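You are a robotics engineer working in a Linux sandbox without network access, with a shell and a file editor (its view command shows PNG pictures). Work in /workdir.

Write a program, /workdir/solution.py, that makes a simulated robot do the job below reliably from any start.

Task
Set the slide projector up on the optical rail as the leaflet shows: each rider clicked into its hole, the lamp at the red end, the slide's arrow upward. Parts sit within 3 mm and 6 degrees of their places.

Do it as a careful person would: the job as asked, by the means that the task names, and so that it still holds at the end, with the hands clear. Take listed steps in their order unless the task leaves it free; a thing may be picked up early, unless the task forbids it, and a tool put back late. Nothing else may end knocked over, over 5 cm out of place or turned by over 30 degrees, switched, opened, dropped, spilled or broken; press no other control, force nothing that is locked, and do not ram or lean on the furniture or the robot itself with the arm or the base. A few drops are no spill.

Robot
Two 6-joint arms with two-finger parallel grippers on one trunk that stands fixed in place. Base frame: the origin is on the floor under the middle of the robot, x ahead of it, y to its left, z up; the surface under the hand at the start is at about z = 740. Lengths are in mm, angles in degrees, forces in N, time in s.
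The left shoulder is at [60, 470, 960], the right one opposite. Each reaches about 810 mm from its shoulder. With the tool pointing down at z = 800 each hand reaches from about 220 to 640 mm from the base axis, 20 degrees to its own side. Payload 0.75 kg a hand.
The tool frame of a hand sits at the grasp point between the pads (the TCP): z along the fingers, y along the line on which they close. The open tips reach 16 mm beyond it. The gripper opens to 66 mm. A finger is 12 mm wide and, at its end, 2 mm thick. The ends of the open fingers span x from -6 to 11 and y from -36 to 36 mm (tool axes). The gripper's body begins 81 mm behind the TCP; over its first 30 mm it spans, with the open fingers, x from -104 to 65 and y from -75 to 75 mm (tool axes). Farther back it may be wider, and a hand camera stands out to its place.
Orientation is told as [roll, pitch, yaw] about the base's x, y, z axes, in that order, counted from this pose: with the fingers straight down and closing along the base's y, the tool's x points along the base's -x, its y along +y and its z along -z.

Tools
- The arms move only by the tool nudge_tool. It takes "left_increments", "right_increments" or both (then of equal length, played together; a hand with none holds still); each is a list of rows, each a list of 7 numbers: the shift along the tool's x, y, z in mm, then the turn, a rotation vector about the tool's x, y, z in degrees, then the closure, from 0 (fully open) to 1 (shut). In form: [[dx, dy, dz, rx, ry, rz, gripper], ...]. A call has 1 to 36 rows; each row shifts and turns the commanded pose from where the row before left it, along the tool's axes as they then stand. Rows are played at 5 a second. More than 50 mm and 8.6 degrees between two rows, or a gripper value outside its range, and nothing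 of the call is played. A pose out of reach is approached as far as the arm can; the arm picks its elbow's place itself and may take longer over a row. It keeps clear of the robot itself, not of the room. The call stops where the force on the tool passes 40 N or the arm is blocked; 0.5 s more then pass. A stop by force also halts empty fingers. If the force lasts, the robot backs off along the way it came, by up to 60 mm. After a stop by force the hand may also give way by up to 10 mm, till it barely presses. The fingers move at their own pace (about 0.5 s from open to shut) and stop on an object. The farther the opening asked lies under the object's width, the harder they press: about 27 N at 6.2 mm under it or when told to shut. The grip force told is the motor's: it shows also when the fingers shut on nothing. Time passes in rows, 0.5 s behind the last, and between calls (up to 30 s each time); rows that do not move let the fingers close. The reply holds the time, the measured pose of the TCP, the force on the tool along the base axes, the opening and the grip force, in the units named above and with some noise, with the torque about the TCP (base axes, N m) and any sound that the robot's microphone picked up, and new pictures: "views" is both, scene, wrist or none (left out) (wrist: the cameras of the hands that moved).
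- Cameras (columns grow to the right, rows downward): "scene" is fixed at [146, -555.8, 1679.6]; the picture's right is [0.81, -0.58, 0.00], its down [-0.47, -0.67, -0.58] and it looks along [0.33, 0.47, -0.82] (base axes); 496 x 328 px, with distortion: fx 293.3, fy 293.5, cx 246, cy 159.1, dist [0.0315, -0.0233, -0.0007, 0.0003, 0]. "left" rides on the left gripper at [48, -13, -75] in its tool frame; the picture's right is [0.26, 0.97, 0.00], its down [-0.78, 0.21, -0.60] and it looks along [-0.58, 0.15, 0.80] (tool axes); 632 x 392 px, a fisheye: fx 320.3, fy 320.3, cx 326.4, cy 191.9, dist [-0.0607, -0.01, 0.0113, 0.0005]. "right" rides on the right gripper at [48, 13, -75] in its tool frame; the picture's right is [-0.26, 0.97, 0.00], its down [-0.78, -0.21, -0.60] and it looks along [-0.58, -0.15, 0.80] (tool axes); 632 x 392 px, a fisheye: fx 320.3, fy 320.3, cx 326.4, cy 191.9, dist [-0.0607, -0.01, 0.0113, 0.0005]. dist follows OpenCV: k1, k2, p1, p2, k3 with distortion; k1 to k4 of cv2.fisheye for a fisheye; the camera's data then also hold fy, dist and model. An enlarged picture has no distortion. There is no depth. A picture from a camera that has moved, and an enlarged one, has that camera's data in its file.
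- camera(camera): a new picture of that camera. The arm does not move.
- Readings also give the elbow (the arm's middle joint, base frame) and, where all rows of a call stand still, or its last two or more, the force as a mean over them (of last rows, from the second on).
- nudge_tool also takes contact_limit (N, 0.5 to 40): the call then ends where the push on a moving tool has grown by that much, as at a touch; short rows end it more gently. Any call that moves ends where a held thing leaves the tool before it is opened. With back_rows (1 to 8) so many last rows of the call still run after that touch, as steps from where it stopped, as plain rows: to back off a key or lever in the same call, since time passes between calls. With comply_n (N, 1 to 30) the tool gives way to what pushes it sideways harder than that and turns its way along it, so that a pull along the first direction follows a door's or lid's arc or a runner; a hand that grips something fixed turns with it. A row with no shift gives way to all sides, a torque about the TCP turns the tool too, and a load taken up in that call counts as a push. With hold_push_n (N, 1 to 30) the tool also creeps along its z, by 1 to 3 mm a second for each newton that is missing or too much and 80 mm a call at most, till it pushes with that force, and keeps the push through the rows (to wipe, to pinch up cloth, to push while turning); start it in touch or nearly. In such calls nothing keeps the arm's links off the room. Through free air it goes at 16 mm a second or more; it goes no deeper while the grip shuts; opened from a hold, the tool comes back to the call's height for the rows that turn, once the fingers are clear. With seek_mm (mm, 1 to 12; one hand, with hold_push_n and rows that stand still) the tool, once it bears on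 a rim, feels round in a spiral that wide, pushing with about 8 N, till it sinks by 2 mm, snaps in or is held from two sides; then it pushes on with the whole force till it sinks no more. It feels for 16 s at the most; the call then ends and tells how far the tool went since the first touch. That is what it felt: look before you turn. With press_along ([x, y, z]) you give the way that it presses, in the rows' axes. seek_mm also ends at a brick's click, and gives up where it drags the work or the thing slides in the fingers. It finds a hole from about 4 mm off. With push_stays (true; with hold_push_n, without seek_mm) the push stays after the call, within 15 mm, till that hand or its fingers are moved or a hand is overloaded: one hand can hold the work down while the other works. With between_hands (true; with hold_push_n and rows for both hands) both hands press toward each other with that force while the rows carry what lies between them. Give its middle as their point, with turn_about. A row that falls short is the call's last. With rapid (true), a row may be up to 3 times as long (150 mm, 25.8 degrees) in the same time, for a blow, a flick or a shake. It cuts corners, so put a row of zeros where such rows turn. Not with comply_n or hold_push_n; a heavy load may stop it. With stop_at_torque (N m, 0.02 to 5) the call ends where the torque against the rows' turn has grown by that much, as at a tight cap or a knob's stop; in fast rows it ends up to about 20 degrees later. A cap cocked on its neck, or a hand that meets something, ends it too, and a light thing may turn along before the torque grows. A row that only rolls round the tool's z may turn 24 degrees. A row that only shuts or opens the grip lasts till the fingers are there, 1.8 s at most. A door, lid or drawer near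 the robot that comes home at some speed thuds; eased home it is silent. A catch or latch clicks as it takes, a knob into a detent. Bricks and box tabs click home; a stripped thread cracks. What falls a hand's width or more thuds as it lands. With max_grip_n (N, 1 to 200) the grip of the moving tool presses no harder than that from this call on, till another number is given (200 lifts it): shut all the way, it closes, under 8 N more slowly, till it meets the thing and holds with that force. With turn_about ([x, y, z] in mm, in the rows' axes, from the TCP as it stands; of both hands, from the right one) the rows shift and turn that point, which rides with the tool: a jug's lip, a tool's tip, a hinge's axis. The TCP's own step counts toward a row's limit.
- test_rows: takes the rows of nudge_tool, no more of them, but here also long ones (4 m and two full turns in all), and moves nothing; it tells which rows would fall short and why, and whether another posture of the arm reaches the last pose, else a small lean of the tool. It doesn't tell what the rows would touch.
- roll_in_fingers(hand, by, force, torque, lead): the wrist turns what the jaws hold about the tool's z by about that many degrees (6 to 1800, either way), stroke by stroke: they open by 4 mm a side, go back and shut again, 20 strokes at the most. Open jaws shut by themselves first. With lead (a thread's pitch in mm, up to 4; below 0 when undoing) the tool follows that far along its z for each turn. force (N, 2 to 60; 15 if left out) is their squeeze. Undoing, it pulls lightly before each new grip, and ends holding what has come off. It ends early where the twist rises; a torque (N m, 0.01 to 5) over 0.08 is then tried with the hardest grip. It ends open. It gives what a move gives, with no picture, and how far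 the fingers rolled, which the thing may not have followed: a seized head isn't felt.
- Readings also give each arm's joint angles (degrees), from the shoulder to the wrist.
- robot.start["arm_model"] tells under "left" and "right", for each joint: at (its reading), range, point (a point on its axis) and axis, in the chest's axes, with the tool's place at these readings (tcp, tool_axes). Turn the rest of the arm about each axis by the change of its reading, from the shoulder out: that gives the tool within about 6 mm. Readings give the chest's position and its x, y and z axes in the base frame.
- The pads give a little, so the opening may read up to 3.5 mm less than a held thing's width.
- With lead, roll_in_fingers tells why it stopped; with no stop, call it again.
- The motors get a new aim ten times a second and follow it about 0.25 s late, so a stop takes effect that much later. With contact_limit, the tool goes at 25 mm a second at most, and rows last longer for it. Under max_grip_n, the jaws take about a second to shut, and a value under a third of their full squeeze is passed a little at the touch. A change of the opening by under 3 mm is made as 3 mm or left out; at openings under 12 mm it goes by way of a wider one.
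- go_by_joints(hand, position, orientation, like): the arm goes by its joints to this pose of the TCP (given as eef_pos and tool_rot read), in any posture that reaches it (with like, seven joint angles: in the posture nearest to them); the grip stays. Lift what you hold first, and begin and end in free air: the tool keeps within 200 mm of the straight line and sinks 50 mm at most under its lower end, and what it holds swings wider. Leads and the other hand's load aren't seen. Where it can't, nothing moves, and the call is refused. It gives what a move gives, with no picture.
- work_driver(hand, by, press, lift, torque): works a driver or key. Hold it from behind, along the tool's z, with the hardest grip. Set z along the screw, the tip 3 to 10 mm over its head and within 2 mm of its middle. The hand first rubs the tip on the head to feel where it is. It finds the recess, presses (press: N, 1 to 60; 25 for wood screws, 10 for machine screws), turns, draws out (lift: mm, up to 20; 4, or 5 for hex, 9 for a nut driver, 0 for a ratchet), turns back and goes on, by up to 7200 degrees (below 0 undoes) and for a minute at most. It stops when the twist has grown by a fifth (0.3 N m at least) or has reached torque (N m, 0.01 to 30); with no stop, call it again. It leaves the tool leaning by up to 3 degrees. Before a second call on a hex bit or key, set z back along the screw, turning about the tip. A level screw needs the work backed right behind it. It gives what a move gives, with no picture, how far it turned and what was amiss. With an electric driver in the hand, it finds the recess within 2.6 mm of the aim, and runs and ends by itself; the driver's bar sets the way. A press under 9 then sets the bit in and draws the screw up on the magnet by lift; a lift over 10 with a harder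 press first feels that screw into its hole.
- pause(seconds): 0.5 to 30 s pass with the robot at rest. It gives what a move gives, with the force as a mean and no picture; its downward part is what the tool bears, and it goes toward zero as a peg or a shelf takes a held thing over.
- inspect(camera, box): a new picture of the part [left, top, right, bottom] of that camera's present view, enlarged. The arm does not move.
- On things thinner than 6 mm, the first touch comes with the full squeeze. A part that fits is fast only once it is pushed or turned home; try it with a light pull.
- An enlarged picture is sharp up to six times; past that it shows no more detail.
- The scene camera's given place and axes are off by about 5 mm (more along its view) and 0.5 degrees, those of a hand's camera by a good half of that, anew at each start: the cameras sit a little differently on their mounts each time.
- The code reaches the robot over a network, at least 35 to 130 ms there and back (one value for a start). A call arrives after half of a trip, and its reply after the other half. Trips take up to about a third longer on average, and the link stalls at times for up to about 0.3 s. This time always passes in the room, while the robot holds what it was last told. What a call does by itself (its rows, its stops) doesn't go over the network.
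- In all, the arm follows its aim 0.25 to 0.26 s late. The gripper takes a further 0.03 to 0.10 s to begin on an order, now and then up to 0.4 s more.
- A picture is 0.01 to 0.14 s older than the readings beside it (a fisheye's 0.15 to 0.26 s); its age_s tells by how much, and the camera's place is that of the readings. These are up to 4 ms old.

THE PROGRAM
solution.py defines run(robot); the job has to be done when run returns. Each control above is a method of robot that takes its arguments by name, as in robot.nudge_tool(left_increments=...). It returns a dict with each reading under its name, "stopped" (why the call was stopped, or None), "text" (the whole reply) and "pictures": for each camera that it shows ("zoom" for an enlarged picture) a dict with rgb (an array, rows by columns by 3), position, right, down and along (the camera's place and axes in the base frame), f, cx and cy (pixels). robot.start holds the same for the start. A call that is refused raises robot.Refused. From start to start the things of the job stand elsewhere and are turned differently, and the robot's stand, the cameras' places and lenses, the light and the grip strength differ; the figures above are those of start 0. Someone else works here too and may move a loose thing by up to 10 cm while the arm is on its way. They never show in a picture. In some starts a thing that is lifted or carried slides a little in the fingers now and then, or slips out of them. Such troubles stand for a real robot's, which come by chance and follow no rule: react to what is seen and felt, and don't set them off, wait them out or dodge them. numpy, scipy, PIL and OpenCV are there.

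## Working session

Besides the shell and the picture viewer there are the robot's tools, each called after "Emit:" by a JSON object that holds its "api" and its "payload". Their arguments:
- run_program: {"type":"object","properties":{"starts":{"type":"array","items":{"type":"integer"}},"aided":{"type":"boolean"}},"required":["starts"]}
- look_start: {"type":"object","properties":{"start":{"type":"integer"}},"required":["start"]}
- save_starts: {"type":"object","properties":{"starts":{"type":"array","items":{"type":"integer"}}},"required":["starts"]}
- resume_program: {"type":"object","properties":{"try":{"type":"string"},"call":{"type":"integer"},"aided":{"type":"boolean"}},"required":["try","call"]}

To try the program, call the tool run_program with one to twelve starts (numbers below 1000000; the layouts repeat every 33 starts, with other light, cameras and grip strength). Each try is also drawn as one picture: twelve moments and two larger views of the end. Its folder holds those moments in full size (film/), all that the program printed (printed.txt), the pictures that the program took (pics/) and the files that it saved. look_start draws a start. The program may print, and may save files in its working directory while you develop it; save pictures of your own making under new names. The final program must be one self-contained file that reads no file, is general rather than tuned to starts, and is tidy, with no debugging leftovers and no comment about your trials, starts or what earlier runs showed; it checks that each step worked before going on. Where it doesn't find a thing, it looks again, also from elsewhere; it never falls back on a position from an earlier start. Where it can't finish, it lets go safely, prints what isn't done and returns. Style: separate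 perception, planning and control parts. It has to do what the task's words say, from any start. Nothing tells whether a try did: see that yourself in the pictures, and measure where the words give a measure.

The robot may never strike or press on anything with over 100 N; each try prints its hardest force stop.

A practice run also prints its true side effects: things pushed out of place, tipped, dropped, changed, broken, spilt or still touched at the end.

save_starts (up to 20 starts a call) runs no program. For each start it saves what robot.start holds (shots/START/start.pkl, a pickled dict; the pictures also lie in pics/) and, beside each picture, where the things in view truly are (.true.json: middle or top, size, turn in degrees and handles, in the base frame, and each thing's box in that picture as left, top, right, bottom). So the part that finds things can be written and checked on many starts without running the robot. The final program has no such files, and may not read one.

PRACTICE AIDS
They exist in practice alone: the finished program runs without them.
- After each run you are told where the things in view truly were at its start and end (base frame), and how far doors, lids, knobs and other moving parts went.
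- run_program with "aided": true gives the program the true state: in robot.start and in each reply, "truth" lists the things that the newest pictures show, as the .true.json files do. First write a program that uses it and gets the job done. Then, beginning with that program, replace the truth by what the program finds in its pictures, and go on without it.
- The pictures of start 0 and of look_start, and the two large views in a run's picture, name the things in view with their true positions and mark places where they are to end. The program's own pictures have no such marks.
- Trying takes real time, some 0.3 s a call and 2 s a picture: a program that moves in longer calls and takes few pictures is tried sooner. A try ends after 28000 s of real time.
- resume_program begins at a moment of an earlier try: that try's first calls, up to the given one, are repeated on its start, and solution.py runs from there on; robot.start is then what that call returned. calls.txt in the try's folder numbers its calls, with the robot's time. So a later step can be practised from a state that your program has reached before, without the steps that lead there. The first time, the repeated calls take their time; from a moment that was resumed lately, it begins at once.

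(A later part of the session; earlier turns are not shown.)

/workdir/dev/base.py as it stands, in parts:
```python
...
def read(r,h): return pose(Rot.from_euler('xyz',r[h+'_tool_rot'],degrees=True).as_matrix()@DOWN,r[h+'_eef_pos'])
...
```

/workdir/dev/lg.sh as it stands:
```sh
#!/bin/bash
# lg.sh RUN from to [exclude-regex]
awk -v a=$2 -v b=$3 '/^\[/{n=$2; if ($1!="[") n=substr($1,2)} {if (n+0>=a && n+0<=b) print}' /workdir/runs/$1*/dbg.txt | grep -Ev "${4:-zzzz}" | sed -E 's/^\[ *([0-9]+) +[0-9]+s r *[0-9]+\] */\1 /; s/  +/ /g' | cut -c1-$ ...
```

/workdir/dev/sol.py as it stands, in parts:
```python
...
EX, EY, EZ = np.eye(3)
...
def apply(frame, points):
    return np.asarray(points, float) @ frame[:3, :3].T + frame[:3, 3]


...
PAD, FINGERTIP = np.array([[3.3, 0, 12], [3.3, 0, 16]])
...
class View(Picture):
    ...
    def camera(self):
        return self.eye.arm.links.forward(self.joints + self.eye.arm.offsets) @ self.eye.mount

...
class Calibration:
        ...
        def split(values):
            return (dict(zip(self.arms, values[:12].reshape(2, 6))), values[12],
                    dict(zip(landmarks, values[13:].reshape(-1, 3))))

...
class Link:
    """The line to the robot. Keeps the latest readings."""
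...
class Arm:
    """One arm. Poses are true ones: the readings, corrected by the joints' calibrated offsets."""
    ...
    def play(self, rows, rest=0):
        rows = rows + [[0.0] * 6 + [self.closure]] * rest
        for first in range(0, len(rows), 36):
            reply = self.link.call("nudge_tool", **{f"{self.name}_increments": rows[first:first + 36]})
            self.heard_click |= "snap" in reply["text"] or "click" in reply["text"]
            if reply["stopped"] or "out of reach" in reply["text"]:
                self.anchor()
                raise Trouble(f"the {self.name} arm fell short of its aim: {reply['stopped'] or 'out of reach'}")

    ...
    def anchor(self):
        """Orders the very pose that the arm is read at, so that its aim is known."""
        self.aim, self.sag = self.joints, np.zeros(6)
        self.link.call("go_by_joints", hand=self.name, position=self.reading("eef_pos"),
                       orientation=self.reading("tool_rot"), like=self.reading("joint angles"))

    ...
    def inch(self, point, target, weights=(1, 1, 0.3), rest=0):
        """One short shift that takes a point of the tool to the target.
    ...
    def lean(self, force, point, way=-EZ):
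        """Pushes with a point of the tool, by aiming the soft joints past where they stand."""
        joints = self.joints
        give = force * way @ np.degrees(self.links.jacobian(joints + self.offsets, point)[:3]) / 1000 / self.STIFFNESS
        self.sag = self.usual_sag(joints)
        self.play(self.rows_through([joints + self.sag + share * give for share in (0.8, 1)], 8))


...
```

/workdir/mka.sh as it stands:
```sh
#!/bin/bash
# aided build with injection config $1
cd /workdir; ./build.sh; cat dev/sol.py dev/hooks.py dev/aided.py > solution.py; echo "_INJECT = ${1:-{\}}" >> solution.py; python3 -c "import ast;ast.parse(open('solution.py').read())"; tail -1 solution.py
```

View /workdir/tmp/a.png

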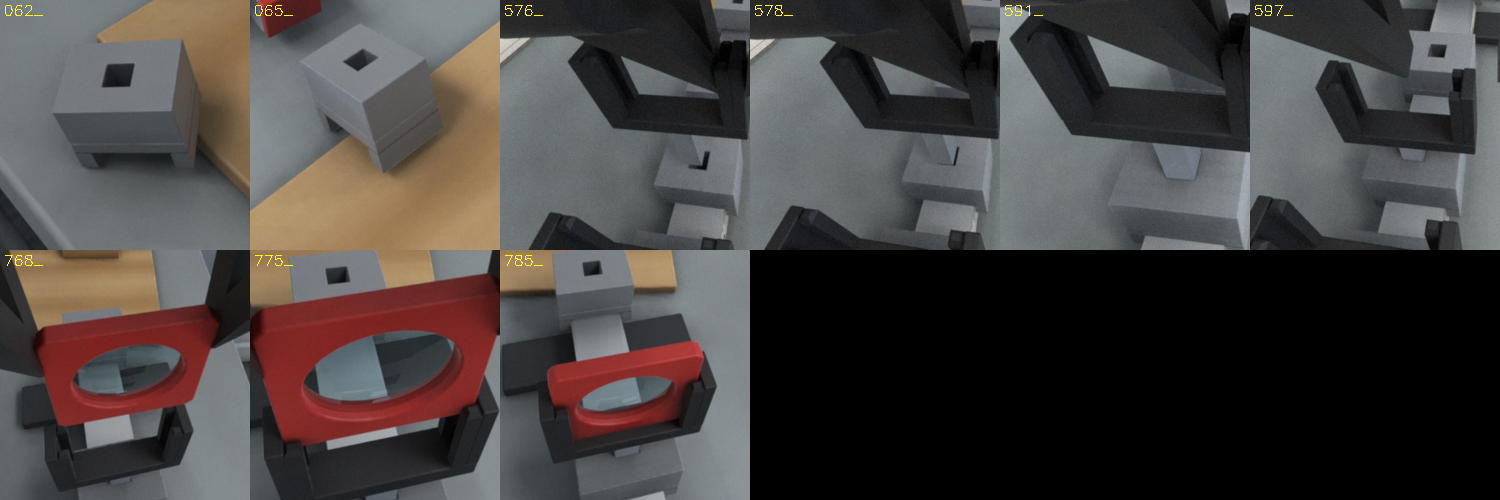

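```bash
cd /workdir && cp solution.py keep/solution_040.py && ./mka.sh
```

```text
_INJECT = {}
```

Emit:
{"api": "run_program", "payload": {"starts": [299], "aided": true}}

```text
start 299: the program ran to its end; ended at 1013 s after 770 calls; force stops 0; side effects: none; picture: runs/041_start299/film.png
truly, at the start (base frame, mm): optical rail middle [486.0, -28.0, 757.0], turned 82.0 degrees; green lamp house middle [446.0, 555.0, 767.0], turned 70.0 degrees; black mount holder middle [603.0, 217.0, 787.0], turned -90.0 degrees; black mount holder middle [603.0, 292.0, 787.0], turned -90.0 degrees; black mount holder middle [622.0, -308.0, 787.0], turned -92.0 degrees; white screen middle [602.0, -462.0, 805.0], turned -92.0 degrees; yellow filter middle [603.0, 372.0, 774.0], turned -90.0 degrees; blue condenser lens middle [427.0, -456.0, 774.0], turned -92.0 degrees; orange arrow slide middle [430.0, -376.0, 774.0], turned -92.0 degrees; grey rider middle [344.0, 193.0, 768.0], turned -25.0 degrees; grey rider middle [443.0, 299.0, 768.0], turned 176.0 degrees; grey rider middle [319.0, 357.0, 763.0], turned 99.0 degrees; grey rider middle [346.0, -297.0, 763.0], turned 40.0 degrees; grey rider middle [454.0, -253.0, 765.0], turned 176.0 degrees; left optics parts board middle [503.0, 292.0, 753.0], turned -90.0 degrees; right optics parts board middle [520.0, -380.0, 753.0], turned -92.0 degrees
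truly, at the end (base frame, mm): optical rail middle [403.0, -82.0, 757.0], turned -87.0 degrees; green lamp house middle [397.0, 51.0, 826.0], turned -87.0 degrees; black mount holder middle [402.0, -65.0, 818.0], turned -87.0 degrees; black mount holder middle [399.0, -13.0, 818.0], turned -88.0 degrees; black mount holder middle [405.0, -127.0, 818.0], turned -88.0 degrees; white screen middle [410.0, -226.0, 836.0], turned -86.0 degrees; yellow filter middle [398.0, 32.0, 848.0], turned -87.0 degrees; blue condenser lens middle [399.0, -13.0, 847.0], turned -88.0 degrees; orange arrow slide middle [402.0, -65.0, 847.0], turned -87.0 degrees; red projection lens middle [405.0, -127.0, 847.0], turned -88.0 degrees; grey rider middle [397.0, 52.0, 781.0], turned -87.0 degrees; grey rider middle [400.0, -13.0, 781.0], turned 93.0 degrees; grey rider middle [402.0, -65.0, 781.0], turned -87.0 degrees; grey rider middle [405.0, -128.0, 781.0], turned 92.0 degrees; grey rider middle [410.0, -226.0, 781.0], turned -87.0 degrees; right optics parts board middle [523.0, -379.0, 753.0], turned -92.0 degrees
Trying again: the right arm fell short of its aim: stopped in row 12 (right hand): the held thing left the tool; the commanded pose is now the measured one.
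END 14 fil1 [-0.6  0.3  1. ] t1
The projector is set up.
troubles 1 calls 770
```

```bash
cd /workdir && cp keep/solution_040.py solution.py; grep -n -E "station 5" runs/041_start299/dbg.txt | cut -c1-190 | head -40
```

```text
394:[ 294  435s r 381] plan rider [ 519.7 -571.   759.2]  0.1 right pinch 1 slant 7 q [-10  38  90  -9  51  86] -> rider at station 5  right pinch 1 slant 7 q [ 37  26 108  -7  40  39]
410:[ 306  450s r 394] plan rider [ 520.5 -573.   785.7] held 0.1 right pinch 1 slant 7 q [-10  36  88  -9  57  85] -> rider at station 5  right pinch 1 slant 8 q [ 38  26 108  -7  41  40]
455:[ 328  476s r 431] SEATED rider at station 5 gap 0.0 clicked lean [-0.1 -0.7]
456:[ 329  476s r 431] TRUE rider at station 5 5 rid4 [ 0.5 -0.2  0. ] t1
719:[ 499  680s r 671] plan screen [ 594.5 -463.8  804.1]  0.1 right pinch 0 slant 8 q [ 1 39 75 -1 59  3] -> screen at station 5  right pinch 0 slant 8 q [ 37  17 105  -5  52  38]
743:[ 513  696s r 685] plan screen [ 597.2 -463.6  832.7] held 0.1 right pinch 0 slant 6 q [ 1 39 69  0 66  3] -> screen at station 5  right pinch 0 slant 7 q [ 37  18 105  -4  51  36]
776:[ 534  720s r 723] PUT screen [ 403.6 -226.3  835.2] tilt 0 screen at station 5 [ 0.  -0.4 -0.5  0.2  0.   1.2] gap -0.5
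777:[ 534  720s r 723] SEATED screen at station 5 gap -0.5  lean [0. 0.]
778:[ 535  720s r 724] TRUE screen at station 5 10 hou1 [-0.6  0.3  0. ] t2
```

```bash
cd /workdir && ls keep/040_start299/pics | grep png | tr '\n' ' ' | fold -w 200; sed -n 1,60p src/12_kit.py
```

```text
000_left.png 000_right.png 000_scene.png 006_left.png 008_left.png 010_left.png 012_left.png 015_left.png 017_left.png 019_left.png 022_left.png 024_left.png 028_right.png 030_right.png 032_right.png 
035_right.png 037_right.png 039_right.png 042_right.png 044_right.png 047_right.png 050_zoom.png 052_zoom.png 055_zoom.png 057_zoom.png 060_zoom.png 062_zoom.png 065_zoom.png 068_zoom.png 070_zoom.png
 073_zoom.png 077_zoom.png 079_zoom.png 082_zoom.png 084_zoom.png 087_zoom.png 089_zoom.png 092_zoom.png 096_zoom.png 100_zoom.png 106_right.png 124_right.png 130_left.png 147_left.png 153_zoom.png 16
4_zoom.png 166_zoom.png 181_left.png 199_left.png 204_zoom.png 216_zoom.png 219_left.png 221_zoom.png 234_zoom.png 238_zoom.png 250_zoom.png 252_left.png 254_zoom.png 268_zoom.png 270_zoom.png 283_zoo
m.png 287_zoom.png 300_zoom.png 302_left.png 304_zoom.png 322_zoom.png 329_zoom.png 340_zoom.png 343_right.png 345_zoom.png 361_zoom.png 363_zoom.png 373_zoom.png 376_right.png 378_zoom.png 396_zoom.p
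ng 400_zoom.png 415_zoom.png 417_zoom.png 432_zoom.png 434_zoom.png 447_zoom.png 449_zoom.png 465_zoom.png 468_zoom.png 470_zoom.png 480_zoom.png 483_zoom.png 492_zoom.png 502_zoom.png 505_right.png 5
07_zoom.png 515_zoom.png 522_zoom.png 527_zoom.png 538_zoom.png 540_left.png 542_zoom.png 548_zoom.png 557_zoom.png 559_zoom.png 571_zoom.png 574_left.png 576_zoom.png 578_zoom.png 591_zoom.png 597_zo
om.png 604_zoom.png 615_zoom.png 617_right.png 619_zoom.png 630_zoom.png 638_zoom.png 643_zoom.png 655_zoom.png 657_left.png 659_zoom.png 666_zoom.png 676_zoom.png 680_zoom.png 690_zoom.png 692_right.
png 694_zoom.png 700_zoom.png 712_zoom.png 714_zoom.png 725_zoom.png 727_right.png 729_zoom.png 737_zoom.png 749_zoom.png 751_zoom.png 764_zoom.png 766_right.png 768_zoom.png 775_zoom.png 785_zoom.png
 787_right.png 789_zoom.png 791_zoom.png 793_zoom.png 795_zoom.png 799_zoom.png 802_zoom.png 816_zoom.png 818_right.png 820_zoom.png 822_zoom.png 824_zoom.png 826_zoom.png 829_zoom.png 833_zoom.png 84
7_zoom.png 849_right.png 851_zoom.png 853_zoom.png 855_zoom.png 857_zoom.png 860_zoom.png 863_zoom.png 878_zoom.png 880_right.png 882_zoom.png 884_zoom.png 886_zoom.png 888_zoom.png 891_zoom.png def block(x, y, z0, z1, bevel, colour, at=0.0):
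    """A box that is centred on the z axis, or lies off it along x."""
    return (at - x, at + x, -y, y, z0, z1, bevel, colour)


def collar(x, y, hole_x, hole_y, z0, z1, bevel, colour):
    """Four boxes around a hole."""
    return [(*span, z0, z1, bevel, colour) for span in (
        (-x, x, hole_y, y), (-x, x, -y, -hole_y), (hole_x, x, -hole_y, hole_y), (-x, -hole_x, -hole_y, hole_y))]


def slot_frame(at):
    """The bar and the two grooved posts that take a mount."""
    boxes = [block(7, 30, 34, 42, 0.5, "black", at)]
    for side in (-1, 1):
        boxes.append((at - 7, at + 7, *sorted((25.3 * side, 30 * side)), 42, 76, 0.5, "black"))
        boxes += [(at + x0, at + x1, *sorted((21 * side, 25.3 * side)), 42, 75, 0, "black")
                  for x0, x1 in ((-7, -3.35), (3.35, 7))]
    return boxes


def mount_shape(colour):
    return Shape([block(3, 24.75, 2, 48, 0.5, colour), block(3, 23, 0.25, 49.75, 0.5, colour)],
                 [ring((3 * side, 0, 25), EX * side, 18.5, 20) for side in (-1, 1)])


HOLES = (-134.5, -69.5, -17.5, 45.5, 143.5)
PEG = [block(5, 5, 2.2, 34, 0, "steel"), block(3.8, 3.8, 0, 2.2, 0, "steel")]
RAIL_SHAPE = Shape(
    [(-164.5, -160, -15, 15, 12, 34, 0, "red"), (-160, 164.5, -15, 15, 12, 34, 0, "steel")]
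    + [block(16, 60, 0, 12, 2.2, "black", at) for at in (-119.5, 120.5)],
    [ring((x, 0, 34), EZ, 2.8, 8) for x in HOLES], spacing=7)
RIDER_SHAPE = Shape(
    collar(16, 22, 5.2, 5.2, 18, 38, 0.5, "grey") + [block(16, 22, 12, 18, 0.5, "grey")]
    + [(-16, 16, y0, y1, 2, 12, 0, "grey") for y0, y1 in ((-22, -15.3), (15.3, 22))],
    [line((16 * side, -20, 18), (16 * side, 20, 18), EX * side, 7) for side in (-1, 1)]
    + [line((-14, 22 * side, z), (14, 22 * side, z), EY * side, 5) for side in (-1, 1) for z in (12, 18)])
HOLDER_SHAPE = Shape(slot_frame(0) + PEG)
LAMP_SHAPE = Shape(slot_frame(21) + PEG + [block(20, 25, 34, 92, 3, "green", -6)], [ring((14.2, 0, 67), EX, 16, 20)])
SCREEN_SHAPE = Shape([block(6, 14, 34, 46, 0.7, "black"), block(2.1, 45, 40, 112, 0.7, "white")] + PEG)
SOCKET_SHAPE = Shape(collar(14, 14, 5.3, 5.3, 0, 18, 0.3, "wood"))
STAND_SHAPE = Shape([block(11, 31.4, 0, 14, 0.3, "wood")])


class Pinch:
    """A place for the fingers on a part: the axis they close along, the point between them, their gap, and a cost."""

    def __init__(self, axis, point, width, cost=0.0):
        self.axis, self.point, self.width, self.cost = axis, point, width, cost


class Kind:
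    """A sort of part.

    entry is how far it slides from its first touch to its seat, sides are the directions in which
    it can lie stably, and twins the turns that leave it the same. It is held by one of its pinches,
    and pressed down with the fingertips on its crown. On the boards it stands in its fixture.
    """

    def __init__(self, name, shape, colour, entry, sides, twins, pinches, crown=None, fixture=None):
```

```bash
cd /workdir && python3 - <<'E'
import glob,json,cv2,numpy as np
d='keep/040_start299'
out=[]
for n in (373,378,396,400,415,417,432,434,447,449,465,882):
    im=cv2.imread(f'{d}/pics/{n:03d}_zoom.png');H,W=im.shape[:2]
    M=cv2.getRotationMatrix2D((W/2,H/2),0,400/max(H,W)); M[:,2]+=np.array([200,180])-[W/2,H/2]
    t=cv2.warpAffine(im,M,(400,360)); cv2.putText(t,str(n),(3,15),0,.5,(0,255,255)); out.append(t)
C=4; out+=[out[0]*0]*(-len(out)%C)
cv2.imwrite('tmp/a.png',np.vstack([np.hstack(out[i:i+C]) for i in range(0,len(out),C)]))
E
awk 'NR>=335 && NR<=440' keep/040_start299/calls.txt | tr '\n' ';' | sed 's/nudge_tool/n/g; s/ s / /g' | fold -w 220
```

```text
335 493.2 n;336 493.3 camera;337 495.2 n;338 495.3 inspect;339 496.5 n;340 497.3 n;341 498.1 n;342 498.9 n;343 499.6 n;344 500.4 n;345 501.1 n;346 501.9 n;347 503.1 n;348 504.0 n;349 505.0 n;350 505.9 n;351 507.3 n;352 5
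08.4 n;353 510.4 n;354 511.6 n;355 513.3 n;356 513.4 inspect;357 515.0 n;358 516.1 n;359 517.3 n;360 517.3 inspect;361 518.8 n;362 519.7 n;363 520.5 n;364 521.2 n;365 522.1 n;366 522.9 n;367 524.1 n;368 525.1 n;369 526.0
 n;370 527.2 n;371 529.0 n;372 530.7 n;373 531.9 n;374 531.9 inspect;375 533.8 n;376 533.8 inspect;377 535.3 n;378 536.2 n;379 537.0 n;380 537.8 n;381 538.5 n;382 539.3 n;383 540.2 n;384 541.2 n;385 542.3 n;386 543.5 n;3
87 545.5 n;388 547.2 n;389 548.6 n;390 548.6 inspect;391 550.5 n;392 550.5 inspect;393 551.8 n;394 552.7 n;395 553.7 n;396 554.5 n;397 555.2 n;398 556.0 n;399 557.1 n;400 558.1 n;401 559.2 n;402 561.0 n;403 562.8 n;404 5
64.5 n;405 564.6 inspect;406 566.5 n;407 566.5 inspect;408 567.7 n;409 568.7 n;410 569.5 n;411 570.4 n;412 571.2 n;413 571.9 n;414 572.9 n;415 573.9 n;416 575.0 n;417 576.2 n;418 577.4 n;419 579.4 n;420 581.1 n;421 582.3
 n;422 582.3 inspect;423 588.4 n;424 593.4 n;425 593.4 inspect;426 594.9 n;427 594.9 inspect;428 595.8 n;429 596.5 n;430 597.3 n;431 598.0 n;432 598.8 n;433 600.0 n;434 600.9 n;435 601.7 n;436 602.6 n;437 602.7 inspect;4
38 611.5 n;439 611.6 inspect;440 612.8 n;
```

View /workdir/tmp/a.png

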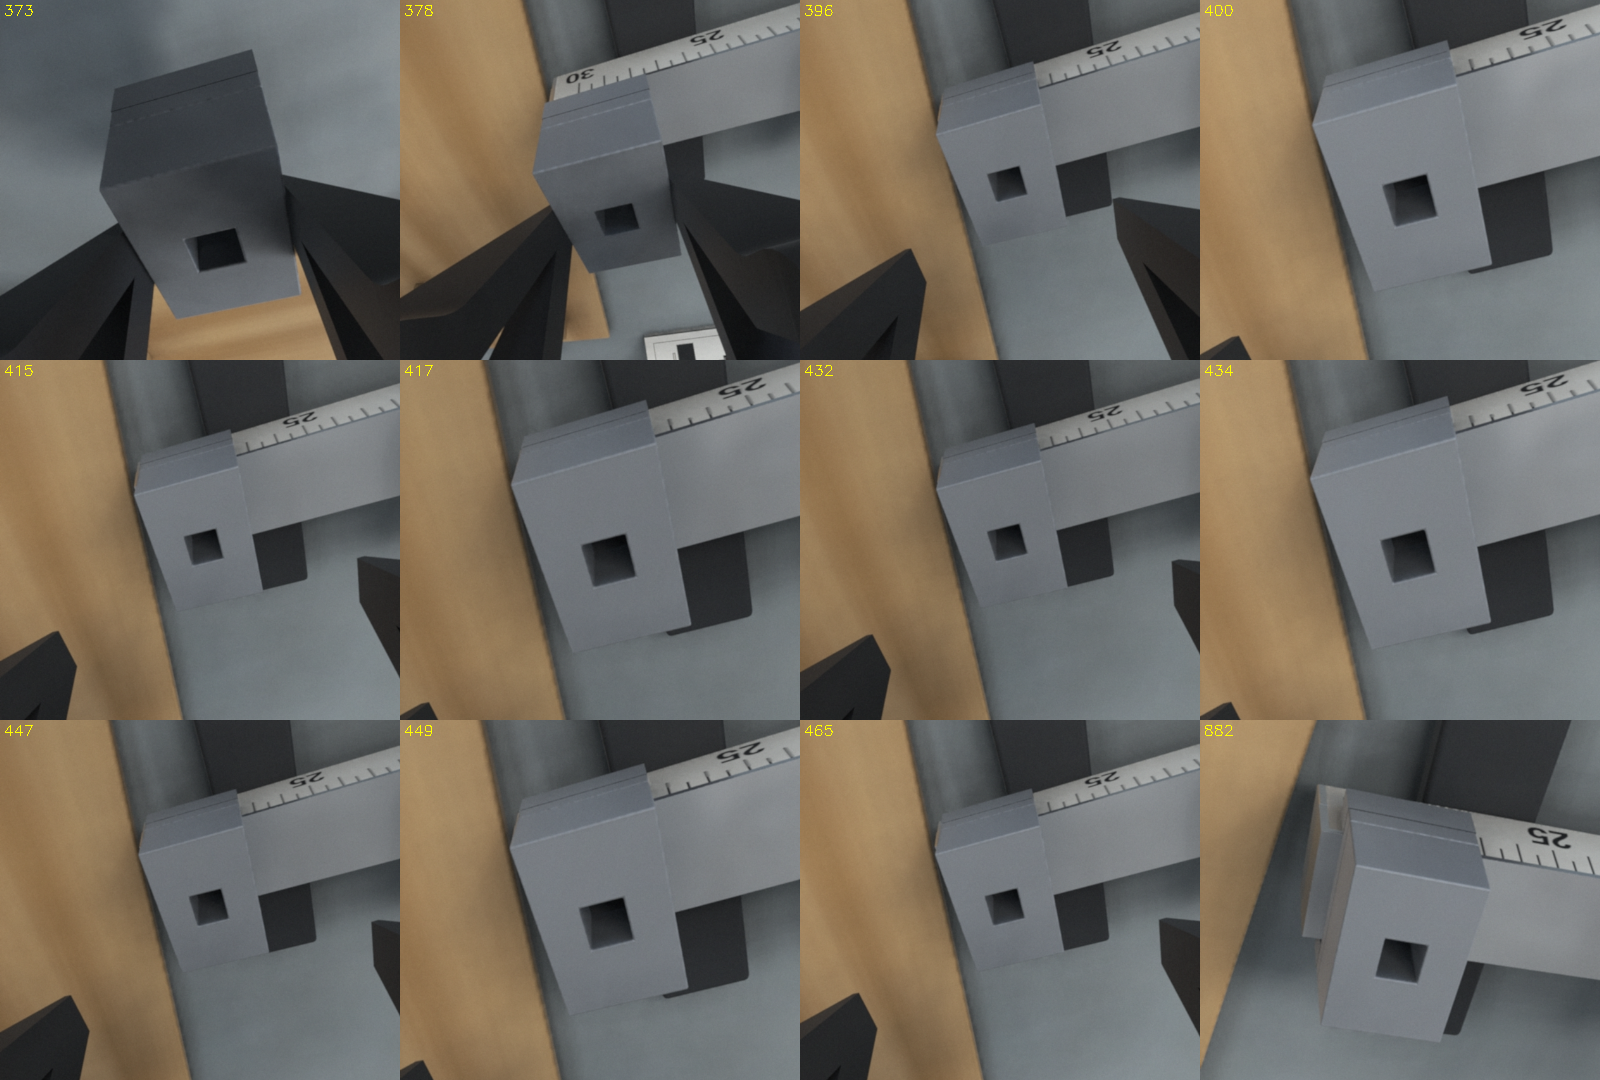

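```bash
cd /workdir && sed -n 60,130p src/12_kit.py; cat > solution.py <<'E'
import numpy as np
def show(tag, r):
    t=[x for x in r.get('truth',[]) if 'rider' in x['name'] or 'rail' in x['name']]
    print(tag, r['right_eef_pos'], r['right_tool_rot'], r['right_ft_force'], r['right_grip_width'], r['stopped'], [l for l in r['text'].split('\n') if 'snap' in l or 'click' in l or 'sound' in l])
    for x in t:
        if 'rail' in x['name'] or abs(x['middle'][1]+223)<20: print('   ',{k:v for k,v in x.items() if k not in('box','size','handles')})
def run(robot):
    show('start',robot.start)
    r=robot.pause(seconds=0.5); show('pause',r)
    c=robot.camera(camera='right'); r['truth']=c.get('truth',[]); show('cam',r)
E
```

```text
    def __init__(self, name, shape, colour, entry, sides, twins, pinches, crown=None, fixture=None):
        self.name, self.shape, self.colour, self.entry = name, shape, colour, entry
        self.sides, self.twins, self.pinches, self.crown, self.fixture = sides, twins, pinches, crown, fixture


def mount_kind(name, colour):
    pinches = [Pinch(quarter[:3, 1], apply(quarter, (x, 0, 42)), 50, abs(x) / 8)
               for quarter in QUARTERS for x in (-4, 0, 4)]
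    pinches += [Pinch(EX, apply(quarter, (0, 0, 44)), 6, 1.5) for quarter in QUARTERS]
    return Kind(name, mount_shape(colour), colour, 34, [EX, -EX, -EZ], [a @ b for a in QUARTERS for b in HALF_TURNS],
                pinches, Pinch(EY, (0, 0, 50), 30), STAND_SHAPE)


HALF_TURNS = [spin(), spin(z=180)]
QUARTERS = [shift(z=25) @ spin(x=angle) @ shift(z=-25) for angle in (0, 90, 180, 270)]
RAIL = Kind("rail", RAIL_SHAPE, "red", 0, [], [spin()],
            [Pinch(EY, (x, 0, 21), 30, (x / 40) ** 2) for x in (-80, -40, 0, 40, 80)])
RIDER = Kind("rider", RIDER_SHAPE, "grey", 12, [-EZ, EX, -EX, EY, -EY], HALF_TURNS,
             [Pinch(EY, (0, 0, 26), 44, 0.1), Pinch(EX, (0, 0, 26), 32), Pinch(EX, (0, 0, 35), 32, 3)]
             + [Pinch(EY, (x, 0, z), 44, 3) for x in (-12, 12) for z in (8, 34)]
             + [Pinch(EX, (0, y, z), 32, 3) for y in (-18, 18) for z in (8, 34)]
             + [Pinch(EZ, (x, 0, 25), 26, 4) for x in (-12, 12)], Pinch(EX, (0, 0, 38), 19))
LAMP = Kind("lamp", LAMP_SHAPE, "green", 20, [-EX, EZ], [spin()],
            [Pinch(EY, (-4, 0, 62), 50), Pinch(EY, (-4, 0, 75), 50, 0.1), Pinch(EY, (3, 0, 83), 50, 0.4),
             Pinch(EY, (-14, 0, 50), 50, 0.4), Pinch(EY, (21, 0, 58), 60, 1.5), Pinch(EX, (-6, 0, 83), 40, 0.6)]
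            + [Pinch(EX, (-6, y, 83), 40, 0.8) for y in (-14, 14)] + [Pinch(EX, (1, y, 40), 54, 1.2) for y in (-18, 18)]
            + [Pinch(EZ, (3, y, 63), 58, 1.8) for y in (-17, 17)], Pinch(EY, (0, 0, 92), 16))
HOLDER = Kind("holder", HOLDER_SHAPE, "black", 20, [EX, -EX], HALF_TURNS,
              [Pinch(EX, (0, 0, 39), 14), Pinch(EY, (0, 0, 55), 60, 2)]
              + [Pinch(EY, (0, y, 64), 9, 1.2) for y in (-25.5, 25.5)], Pinch(EY, (0, 0, 76), 53), SOCKET_SHAPE)
SCREEN = Kind("screen", SCREEN_SHAPE, "white", 20, [EX, -EX], HALF_TURNS,
              [Pinch(EX, (0, 0, 78), 4), Pinch(EY, (0, 0, 23), 10, 1)]
              + [Pinch(EY, (x, 0, 33), 28, 2) for x in (-5, 5)], Pinch(EY, (0, 0, 112), 16), SOCKET_SHAPE)
FILTER = mount_kind("yellow filter", "yellow")
CONDENSER = mount_kind("blue lens", "blue")
SLIDE = mount_kind("slide", "orange")
OBJECTIVE = mount_kind("red lens", "red")
```

Emit:
{"api": "resume_program", "payload": {"try": "040_start299", "call": 369, "aided": true}}

```text
start 299: the program crashed; ended at 526 s after 0 calls; force stops 0; side effects: optics rider4 is still touched; picture: runs/042_start299/film.png
truly, at the start (base frame, mm): optical rail middle [486.0, -28.0, 757.0], turned 82.0 degrees; green lamp house middle [446.0, 555.0, 767.0], turned 70.0 degrees; black mount holder middle [603.0, 217.0, 787.0], turned -90.0 degrees; black mount holder middle [603.0, 292.0, 787.0], turned -90.0 degrees; black mount holder middle [622.0, -308.0, 787.0], turned -92.0 degrees; white screen middle [602.0, -462.0, 805.0], turned -92.0 degrees; yellow filter middle [603.0, 372.0, 774.0], turned -90.0 degrees; blue condenser lens middle [427.0, -456.0, 774.0], turned -92.0 degrees; orange arrow slide middle [430.0, -376.0, 774.0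], turned -92.0 degrees; grey rider middle [344.0, 193.0, 768.0], turned -25.0 degrees; grey rider middle [443.0, 299.0, 768.0], turned 176.0 degrees; grey rider middle [319.0, 357.0, 763.0], turned 99.0 degrees; grey rider middle [346.0, -297.0, 763.0], turned 40.0 degrees; grey rider middle [454.0, -253.0, 765.0], turned 176.0 degrees; left optics parts board middle [503.0, 292.0, 753.0], turned -90.0 degrees; right optics parts board middle [520.0, -380.0, 753.0], turned -92.0 degrees
truly, at the end (base frame, mm): optical rail middle [409.0, -81.0, 757.0], turned -83.0 degrees; green lamp house middle [446.0, 555.0, 767.0], turned 70.0 degrees; black mount holder middle [603.0, 217.0, 787.0], turned -90.0 degrees; black mount holder middle [603.0, 292.0, 787.0], turned -90.0 degrees; black mount holder middle [622.0, -308.0, 787.0], turned -92.0 degrees; white screen middle [602.0, -462.0, 805.0], turned -92.0 degrees; yellow filter middle [603.0, 372.0, 774.0], turned -90.0 degrees; blue condenser lens middle [427.0, -456.0, 774.0], turned -92.0 degrees; orange arrow slide middle [430.0, -376.0, 774.0], turned -92.0 degrees; red projection lens middle [580.0, -382.0, 774.0], turned -92.0 degrees; grey rider middle [401.0, -12.0, 781.0], turned -81.0 degrees; grey rider middle [407.0, -63.0, 781.0], turned 98.0 degrees; grey rider middle [392.0, 53.0, 781.0], turned 98.0 degrees; grey rider middle [415.0, -126.0, 781.0], turned -83.0 degrees; grey rider middle [427.0, -223.0, 785.0], turned 97.0 degrees; right optics parts board middle [520.0, -380.0, 753.0], turned -92.0 degrees
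start [420.7, -217.9, 822.1] [1.9, -13.4, 6.0] [0.7, 1.1, 28.0] 19.1 None []
    {'name': 'optical rail', 'centre': [409.0, -81.0, 757.0], 'yaw': -83.0, 'tilt': 0, 'foot_top_z': [740.0, 774.0]}
Traceback (most recent call last):
  File "solution.py", line 8, in run
    show('start',robot.start)
    ~~~~^^^^^^^^^^^^^^^^^^^^^
  File "solution.py", line 6, in show
    if 'rail' in x['name'] or abs(x['middle'][1]+223)<20: print('   ',{k:v for k,v in x.items() if k not in('box','size','handles')})
                                  ~^^^^^^^^^^
KeyError: 'middle'
```

```bash
cd /workdir && cp solution.py dev/exp_299.py; cp keep/solution_040.py solution.py
```

```text
(no output)
```

```bash
cd /workdir && cat > dev/exp_299.py <<'E'

def show(tag, r):
    t=[x for x in r.get('truth',[]) if 'rider' in x['name'] and abs(x['centre'][1]+223)<20]
    print(tag, r['right_eef_pos'], r['right_tool_rot'], r['right_ft_force'], r['right_grip_width'], r['stopped'], [l for l in r['text'].split('\n') if 'snap' in l or 'click' in l or 'sound' in l], [(x['centre'],x['tilt'],x['foot_top_z']) for x in t])
def run(robot):
    show('start',robot.start)
    link=Link(robot); arm=Arm(link,'right'); arm.closure=1-19/66
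    arm.anchor(); show('anchor',link.readings)
    for f in (10,20,28,32,36,39,42,45,48):
        try: arm.lean(f,FINGERTIP)
        except Trouble as t: print(t)
        show(f'lean {f}',link.readings)
        if arm.heard_click: break
E
cat dev/sol.py dev/exp_299.py > solution.py
```

```text
(no output)
```

Emit:
{"api": "resume_program", "payload": {"try": "040_start299", "call": 369, "aided": true}}

```text
start 299: the program crashed; ended at 526 s after 0 calls; force stops 0; side effects: optics rider4 is still touched; picture: runs/043_start299/film.png
truly, at the start (base frame, mm): optical rail middle [486.0, -28.0, 757.0], turned 82.0 degrees; green lamp house middle [446.0, 555.0, 767.0], turned 70.0 degrees; black mount holder middle [603.0, 217.0, 787.0], turned -90.0 degrees; black mount holder middle [603.0, 292.0, 787.0], turned -90.0 degrees; black mount holder middle [622.0, -308.0, 787.0], turned -92.0 degrees; white screen middle [602.0, -462.0, 805.0], turned -92.0 degrees; yellow filter middle [603.0, 372.0, 774.0], turned -90.0 degrees; blue condenser lens middle [427.0, -456.0, 774.0], turned -92.0 degrees; orange arrow slide middle [430.0, -376.0, 774.0], turned -92.0 degrees; grey rider middle [344.0, 193.0, 768.0], turned -25.0 degrees; grey rider middle [443.0, 299.0, 768.0], turned 176.0 degrees; grey rider middle [319.0, 357.0, 763.0], turned 99.0 degrees; grey rider middle [346.0, -297.0, 763.0], turned 40.0 degrees; grey rider middle [454.0, -253.0, 765.0], turned 176.0 degrees; left optics parts board middle [503.0, 292.0, 753.0], turned -90.0 degrees; right optics parts board middle [520.0, -380.0, 753.0], turned -92.0 degrees
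truly, at the end (base frame, mm): optical rail middle [409.0, -81.0, 757.0], turned -83.0 degrees; green lamp house middle [446.0, 555.0, 767.0], turned 70.0 degrees; black mount holder middle [603.0, 217.0, 787.0], turned -90.0 degrees; black mount holder middle [603.0, 292.0, 787.0], turned -90.0 degrees; black mount holder middle [622.0, -308.0, 787.0], turned -92.0 degrees; white screen middle [602.0, -462.0, 805.0], turned -92.0 degrees; yellow filter middle [603.0, 372.0, 774.0], turned -90.0 degrees; blue condenser lens middle [427.0, -456.0, 774.0], turned -92.0 degrees; orange arrow slide middle [430.0, -376.0, 774.0], turned -92.0 degrees; red projection lens middle [580.0, -382.0, 774.0], turned -92.0 degrees; grey rider middle [401.0, -12.0, 781.0], turned -81.0 degrees; grey rider middle [407.0, -63.0, 781.0], turned 98.0 degrees; grey rider middle [415.0, -126.0, 781.0], turned -83.0 degrees; grey rider middle [427.0, -223.0, 785.0], turned 97.0 degrees; right optics parts board middle [520.0, -380.0, 753.0], turned -92.0 degrees; left optics parts board middle [503.0, 292.0, 753.0], turned -90.0 degrees
start [420.7, -217.9, 822.1] [1.9, -13.4, 6.0] [0.7, 1.1, 28.0] 19.1 None [] [([427.0, -223.0, 785.0], 3, [765.0, 805.0])]
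Traceback (most recent call last):
  File "solution.py", line 2541, in run
    link=Link(robot); arm=Arm(link,'right'); arm.closure=1-19/66
                          ~~~^^^^^^^^^^^^^^
  File "solution.py", line 1671, in __init__
    self.eye = Eye(self)
               ~~~^^^^^^
  File "solution.py", line 724, in __init__
    data = arm.link.robot.start["pictures"][arm.name]
           ~~~~~~~~~~~~~~~~~~~~~~~~~~~~~~~~^^^^^^^^^^
KeyError: 'right'
```

```bash
cd /workdir && cp keep/solution_040.py solution.py
```

```text
(no output)
```

```bash
cd /workdir && sed -i 's/^def run(robot):/Eye=lambda arm:None\ndef run(robot):/' dev/exp_299.py && cat dev/sol.py dev/exp_299.py > solution.py
```

```text
(no output)
```

Emit:
{"api": "resume_program", "payload": {"try": "040_start299", "call": 369, "aided": true}}

```text
start 299: the program ran to its end; ended at 538 s after 11 calls; force stops 1, the hardest at 40 N; side effects: optics rider4 is still touched; picture: runs/044_start299/film.png
truly, at the start (base frame, mm): optical rail middle [486.0, -28.0, 757.0], turned 82.0 degrees; green lamp house middle [446.0, 555.0, 767.0], turned 70.0 degrees; black mount holder middle [603.0, 217.0, 787.0], turned -90.0 degrees; black mount holder middle [603.0, 292.0, 787.0], turned -90.0 degrees; black mount holder middle [622.0, -308.0, 787.0], turned -92.0 degrees; white screen middle [602.0, -462.0, 805.0], turned -92.0 degrees; yellow filter middle [603.0, 372.0, 774.0], turned -90.0 degrees; blue condenser lens middle [427.0, -456.0, 774.0], turned -92.0 degrees; orange arrow slide middle [430.0, -376.0, 774.0], turned -92.0 degrees; grey rider middle [344.0, 193.0, 768.0], turned -25.0 degrees; grey rider middle [443.0, 299.0, 768.0], turned 176.0 degrees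; grey rider middle [319.0, 357.0, 763.0], turned 99.0 degrees; grey rider middle [346.0, -297.0, 763.0], turned 40.0 degrees; grey rider middle [454.0, -253.0, 765.0], turned 176.0 degrees; left optics parts board middle [503.0, 292.0, 753.0], turned -90.0 degrees; right optics parts board middle [520.0, -380.0, 753.0], turned -92.0 degrees
truly, at the end (base frame, mm): optical rail middle [409.0, -81.0, 757.0], turned -83.0 degrees; green lamp house middle [446.0, 555.0, 767.0], turned 70.0 degrees; black mount holder middle [603.0, 217.0, 787.0], turned -90.0 degrees; black mount holder middle [603.0, 292.0, 787.0], turned -90.0 degrees; black mount holder middle [622.0, -308.0, 787.0], turned -92.0 degrees; white screen middle [602.0, -462.0, 805.0], turned -92.0 degrees; yellow filter middle [603.0, 372.0, 774.0], turned -90.0 degrees; blue condenser lens middle [427.0, -456.0, 774.0], turned -92.0 degrees; orange arrow slide middle [430.0, -376.0, 774.0], turned -92.0 degrees; red projection lens middle [580.0, -382.0, 774.0], turned -92.0 degrees; grey rider middle [401.0, -12.0, 781.0], turned -81.0 degrees; grey rider middle [407.0, -63.0, 781.0], turned 98.0 degrees; grey rider middle [415.0, -126.0, 781.0], turned -83.0 degrees; grey rider middle [427.0, -223.0, 785.0], turned 97.0 degrees; right optics parts board middle [520.0, -380.0, 753.0], turned -92.0 degrees; left optics parts board middle [503.0, 292.0, 753.0], turned -90.0 degrees
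start [420.7, -217.9, 822.1] [1.9, -13.4, 6.0] [0.7, 1.1, 28.0] 19.1 None [] [([427.0, -223.0, 785.0], 3, [765.0, 805.0])]
anchor [420.7, -218.1, 822.5] [1.9, -13.5, 6.0] [-2.5, -1.1, 11.8] 19.1 None [] [([427.0, -223.0, 785.0], 3, [765.0, 805.0])]
lean 10 [420.7, -218.1, 822.5] [1.9, -13.5, 6.0] [-0.4, 0.5, 12.0] 19.1 None [] [([427.0, -223.0, 785.0], 3, [765.0, 805.0])]
lean 20 [420.7, -218.1, 822.3] [2.0, -13.4, 6.0] [3.9, 2.0, 18.8] 19.1 None [] [([427.0, -223.0, 785.0], 3, [765.0, 805.0])]
lean 28 [420.7, -218.2, 822.1] [2.1, -13.3, 5.9] [4.3, 4.3, 22.3] 19.1 None [] [([427.0, -223.0, 785.0], 3, [765.0, 805.0])]
lean 32 [420.6, -218.2, 822.0] [2.1, -13.3, 5.9] [2.7, 1.3, 25.4] 19.1 None [] [([427.0, -223.0, 785.0], 3, [765.0, 805.0])]
lean 36 [420.6, -218.3, 821.8] [2.2, -13.2, 5.8] [6.2, 3.6, 27.5] 19.1 None [] [([427.0, -223.0, 785.0], 3, [764.0, 805.0])]
lean 39 [420.8, -218.7, 821.6] [2.3, -13.1, 5.7] [5.6, 3.2, 31.1] 19.1 None [] [([427.0, -223.0, 785.0], 4, [764.0, 805.0])]
lean 42 [420.8, -218.7, 821.4] [2.4, -13.1, 5.7] [7.5, 4.4, 36.6] 19.1 None [] [([427.0, -223.0, 785.0], 4, [764.0, 805.0])]
lean 45 [420.8, -218.8, 821.3] [2.5, -13.0, 5.7] [5.0, 3.6, 38.2] 19.1 None [] [([427.0, -223.0, 785.0], 4, [764.0, 805.0])]
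the right arm fell short of its aim: stopped in row 4 (right hand): the force on the tool passed its limit at 40 N (the readings are from after the stop); the commanded pose is now the measured one
lean 48 [420.8, -219.1, 821.9] [2.5, -13.0, 5.8] [-0.5, -1.1, 8.9] 19.1 None [] [([427.0, -223.0, 785.0], 4, [764.0, 805.0])]
```

```bash
cd /workdir && cp keep/solution_040.py solution.py
```

```text
(no output)
```

```bash
cd /workdir && W=170 dev/lg.sh 041_start299 310 329 | head -50; python3 - <<'E'
s=open('dev/exp_299.py').read()
i=s.index('    for f in (10')
s=s[:i]+'''    ax=np.array([0.122,-0.9925,0]); ay=np.cross(EZ,ax)
    for name,d in (('+x',ax),('-x',-ax),('+y',ay),('-y',-ay)):
        for f,l in ((12,0.5),(12,0.9),(30,0.0),(38,0)):
            try: arm.lean(f,FINGERTIP,l*d-EZ)
            except Trouble as t: print(t)
            show(f'{name} {f} {l}',link.readings)
            if arm.heard_click: return
'''
open('dev/exp_299.py','w').write(s)
E
cat dev/sol.py dev/exp_299.py > solution.py
```

```text
310 match #310 rider sup 0.81 n 65 col 0.49 [ 0.1 0.6 -0.1 0.5 -0.2 0.2]
310 match #310 rider sup 0.80 n 65 col 0.49 [ 0.1 0.6 5.8 0.5 -0.3 0.2]
310 match #310 rider sup 0.80 n 66 col 0.49 [-0.1 0.6 12. 1.1 -0.1 0.3]
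310 match #310 assembly sup 0.89 n 44 [-0.3 0.4 -1. -0.3 -0.1 0.2]
311 inch z783.5 [ 0.3 -1.4 -0.1] F [ 0.5 -0.1 2.1]
312 inch z780.1 [-0. -0.4 0.5] F [1.3 0.7 1.6]
313 inch z778.2 [ 0.1 -0.7 0.8] F [1.1 0.6 1.7]
314 inch z777.2 [-0.5 0.2 0.3] F [2.1 0.4 1.3]
315 inch z773.0 [-0.2 0.5 0.5] F [0.3 1.5 1.4]
316 inch z769.0 [0.1 0.3 2.3] F [-1.1 -2.3 3.5]
317 inch z767.9 [0.3 0.1 1.5] F [-2.2 -2.3 6.2]
318 lean 9 [ 402.9 -226.4 769.2] F [2.4 3.3 4.1]
319 lean 12 [ 402.9 -226.6 769. ] F [2.8 2.1 5.1]
319 offer IN [ 0.2 -0. 7.6] F [2.8 2.1 5.1] spot [0.1 0.3 9.9]
320 lean 13 [ 402.7 -226.5 768.4] F [2.9 3.5 6.6]
321 lean 22 [ 402.6 -226.7 766.2] F [ 6.2 4.4 12.1]
322 lean 29 [ 402.8 -226.5 764.2] F [ 5.5 4.2 18.3]
323 heard: snap
323 lean 29 [ 402.6 -226.3 760.9] F [ 5.4 3.8 19.8]
324 lean 29 [ 402.8 -226.3 760.7] F [ 3.7 3.3 24.9]
325 lean 2 [ 402.8 -226.5 761.1] F [-0.5 -0.1 5.7]
325 home True [ 0.1 0.1 -0.4] F [-0.5 -0.1 5.7]
326 fingers 48 -> 47.9
327 travel [ 0.4 -0.1 0.6] 0.2
328 match #328 assembly sup 0.94 n 40 [-0.2 -0.1 0.1 -0.1 -0.1 0. ]
328 match #328 rider sup 0.77 n 76 col 0.67 [ 0. 0. 0.1 0.8 -0. 0.5]
328 SEATED rider at station 5 gap 0.0 clicked lean [-0.1 -0.7]
329 TRUE rider at station 5 5 rid4 [ 0.5 -0.2 0. ] t1
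329 plan lamp [442.7 554.5 762.9] 8.5 left pinch 4 slant 37 q [ 4 25 122 -64 40 127] -> [536. 46. 765.7] HALT left pinch 4 slant 37 q [ 37 68 34 35 59 -66]
```

Emit:
{"api": "resume_program", "payload": {"try": "040_start299", "call": 369, "aided": true}}

```text
start 299: the program ran to its end; ended at 548 s after 17 calls; force stops 0; side effects: optics rider4 is still touched; picture: runs/045_start299/film.png
truly, at the start (base frame, mm): optical rail middle [486.0, -28.0, 757.0], turned 82.0 degrees; green lamp house middle [446.0, 555.0, 767.0], turned 70.0 degrees; black mount holder middle [603.0, 217.0, 787.0], turned -90.0 degrees; black mount holder middle [603.0, 292.0, 787.0], turned -90.0 degrees; black mount holder middle [622.0, -308.0, 787.0], turned -92.0 degrees; white screen middle [602.0, -462.0, 805.0], turned -92.0 degrees; yellow filter middle [603.0, 372.0, 774.0], turned -90.0 degrees; blue condenser lens middle [427.0, -456.0, 774.0], turned -92.0 degrees; orange arrow slide middle [430.0, -376.0, 774.0], turned -92.0 degrees; grey rider middle [344.0, 193.0, 768.0], turned -25.0 degrees; grey rider middle [443.0, 299.0, 768.0], turned 176.0 degrees; grey rider middle [319.0, 357.0, 763.0], turned 99.0 degrees; grey rider middle [346.0, -297.0, 763.0], turned 40.0 degrees; grey rider middle [454.0, -253.0, 765.0], turned 176.0 degrees; left optics parts board middle [503.0, 292.0, 753.0], turned -90.0 degrees; right optics parts board middle [520.0, -380.0, 753.0], turned -92.0 degrees
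truly, at the end (base frame, mm): optical rail middle [409.0, -81.0, 757.0], turned -83.0 degrees; green lamp house middle [446.0, 555.0, 767.0], turned 70.0 degrees; black mount holder middle [603.0, 217.0, 787.0], turned -90.0 degrees; black mount holder middle [603.0, 292.0, 787.0], turned -90.0 degrees; black mount holder middle [622.0, -308.0, 787.0], turned -92.0 degrees; white screen middle [602.0, -462.0, 805.0], turned -92.0 degrees; yellow filter middle [603.0, 372.0, 774.0], turned -90.0 degrees; blue condenser lens middle [427.0, -456.0, 774.0], turned -92.0 degrees; orange arrow slide middle [430.0, -376.0, 774.0], turned -92.0 degrees; red projection lens middle [580.0, -382.0, 774.0], turned -92.0 degrees; grey rider middle [401.0, -12.0, 781.0], turned -81.0 degrees; grey rider middle [407.0, -63.0, 781.0], turned 98.0 degrees; grey rider middle [415.0, -126.0, 781.0], turned -83.0 degrees; grey rider middle [427.0, -223.0, 784.0], turned 97.0 degrees; right optics parts board middle [520.0, -380.0, 753.0], turned -92.0 degrees; left optics parts board middle [503.0, 292.0, 753.0], turned -90.0 degrees
start [420.7, -217.9, 822.1] [1.9, -13.4, 6.0] [0.7, 1.1, 28.0] 19.1 None [] [([427.0, -223.0, 785.0], 3, [765.0, 805.0])]
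anchor [420.7, -218.1, 822.5] [1.9, -13.5, 6.0] [-2.5, -1.1, 11.8] 19.1 None [] [([427.0, -223.0, 785.0], 3, [765.0, 805.0])]
+x 12 0.5 [420.8, -218.7, 822.4] [1.8, -13.5, 6.0] [-2.1, 4.6, 15.8] 19.5 None [] [([427.0, -223.0, 785.0], 3, [765.0, 805.0])]
+x 12 0.9 [421.4, -221.0, 822.8] [1.6, -13.3, 5.9] [-1.1, 8.3, 13.8] 20.5 None [] [([427.0, -224.0, 785.0], 4, [764.0, 806.0])]
+x 30 0.0 [420.5, -219.0, 821.8] [1.9, -13.3, 5.7] [4.9, 5.0, 23.7] 19.8 None [] [([427.0, -223.0, 785.0], 3, [764.0, 805.0])]
+x 38 0 [420.5, -218.9, 821.4] [2.1, -13.2, 5.6] [2.9, 1.3, 30.8] 19.8 None [] [([427.0, -223.0, 785.0], 4, [764.0, 805.0])]
-x 12 0.5 [420.5, -218.8, 821.9] [2.0, -13.2, 5.6] [1.6, -3.8, 13.0] 19.8 None [] [([427.0, -223.0, 785.0], 4, [764.0, 805.0])]
-x 12 0.9 [420.6, -217.9, 822.3] [2.2, -13.2, 5.7] [2.9, -7.4, 13.8] 20.5 None [] [([427.0, -223.0, 785.0], 4, [764.0, 805.0])]
-x 30 0.0 [420.4, -219.0, 821.3] [2.2, -13.1, 5.6] [2.0, 0.4, 25.1] 19.5 None [] [([427.0, -223.0, 784.0], 4, [764.0, 805.0])]
-x 38 0 [420.3, -219.1, 821.1] [2.3, -13.0, 5.6] [2.4, 0.2, 31.3] 19.5 None [] [([427.0, -223.0, 784.0], 4, [764.0, 805.0])]
+y 12 0.5 [420.5, -219.5, 821.5] [2.3, -13.0, 5.5] [-3.0, 0.5, 10.5] 19.5 None [] [([427.0, -223.0, 784.0], 4, [764.0, 805.0])]
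+y 12 0.9 [420.8, -219.7, 821.8] [2.3, -13.1, 5.6] [-6.2, -0.8, 8.4] 19.5 None [] [([427.0, -223.0, 784.0], 3, [764.0, 805.0])]
+y 30 0.0 [420.8, -219.3, 821.4] [2.4, -13.1, 5.3] [5.6, 3.8, 23.5] 19.5 None [] [([427.0, -223.0, 784.0], 3, [764.0, 805.0])]
+y 38 0 [420.7, -219.4, 820.9] [2.5, -13.0, 5.3] [4.1, 2.1, 30.9] 19.5 None [] [([427.0, -223.0, 784.0], 3, [764.0, 805.0])]
-y 12 0.5 [420.6, -219.4, 821.3] [2.4, -13.0, 5.2] [6.1, 1.5, 11.8] 19.5 None [] [([427.0, -223.0, 784.0], 4, [763.0, 805.0])]
-y 12 0.9 [418.7, -219.1, 821.0] [2.4, -12.4, 4.9] [6.7, 0.4, 13.2] 19.1 None [] [([427.0, -223.0, 784.0], 4, [764.0, 804.0])]
-y 30 0.0 [418.4, -219.4, 820.5] [2.3, -12.3, 5.1] [0.2, 0.1, 26.8] 19.1 None [] [([427.0, -223.0, 784.0], 4, [763.0, 804.0])]
-y 38 0 [418.0, -219.7, 820.2] [2.4, -12.2, 5.0] [1.1, 0.5, 31.4] 19.1 None [] [([427.0, -223.0, 784.0], 4, [763.0, 804.0])]
```

```bash
cd /workdir && cp keep/solution_040.py solution.py
```

```text
(no output)
```

```bash
cd /workdir && python3 - <<'E'
s=open('dev/exp_299.py').read()
i=s.index("    for name,d in")
s=s[:i]+'''    base=apply(arm.pose,FINGERTIP)
    for name,d in (('+y',ay),('-y',-ay),('0',0*ay)):
        for p in (apply(arm.pose,FINGERTIP)+12*EZ,base+12*d+10*EZ,base+12*d+5*EZ,base+12*d+1*EZ,base+12*d-2*EZ):
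            arm.inch(FINGERTIP,p)
        print('at',(apply(arm.pose,FINGERTIP)-base)@np.array([ax,ay,EZ]).T)
        for f in (14,24,32,36,38):
            try: arm.lean(f,FINGERTIP)
            except Trouble as t: print(t)
            show(f'{name} {f}',link.readings)
            if arm.heard_click: return
'''
open('dev/exp_299.py','w').write(s)
E
cat dev/sol.py dev/exp_299.py > solution.py
```

```text
(no output)
```

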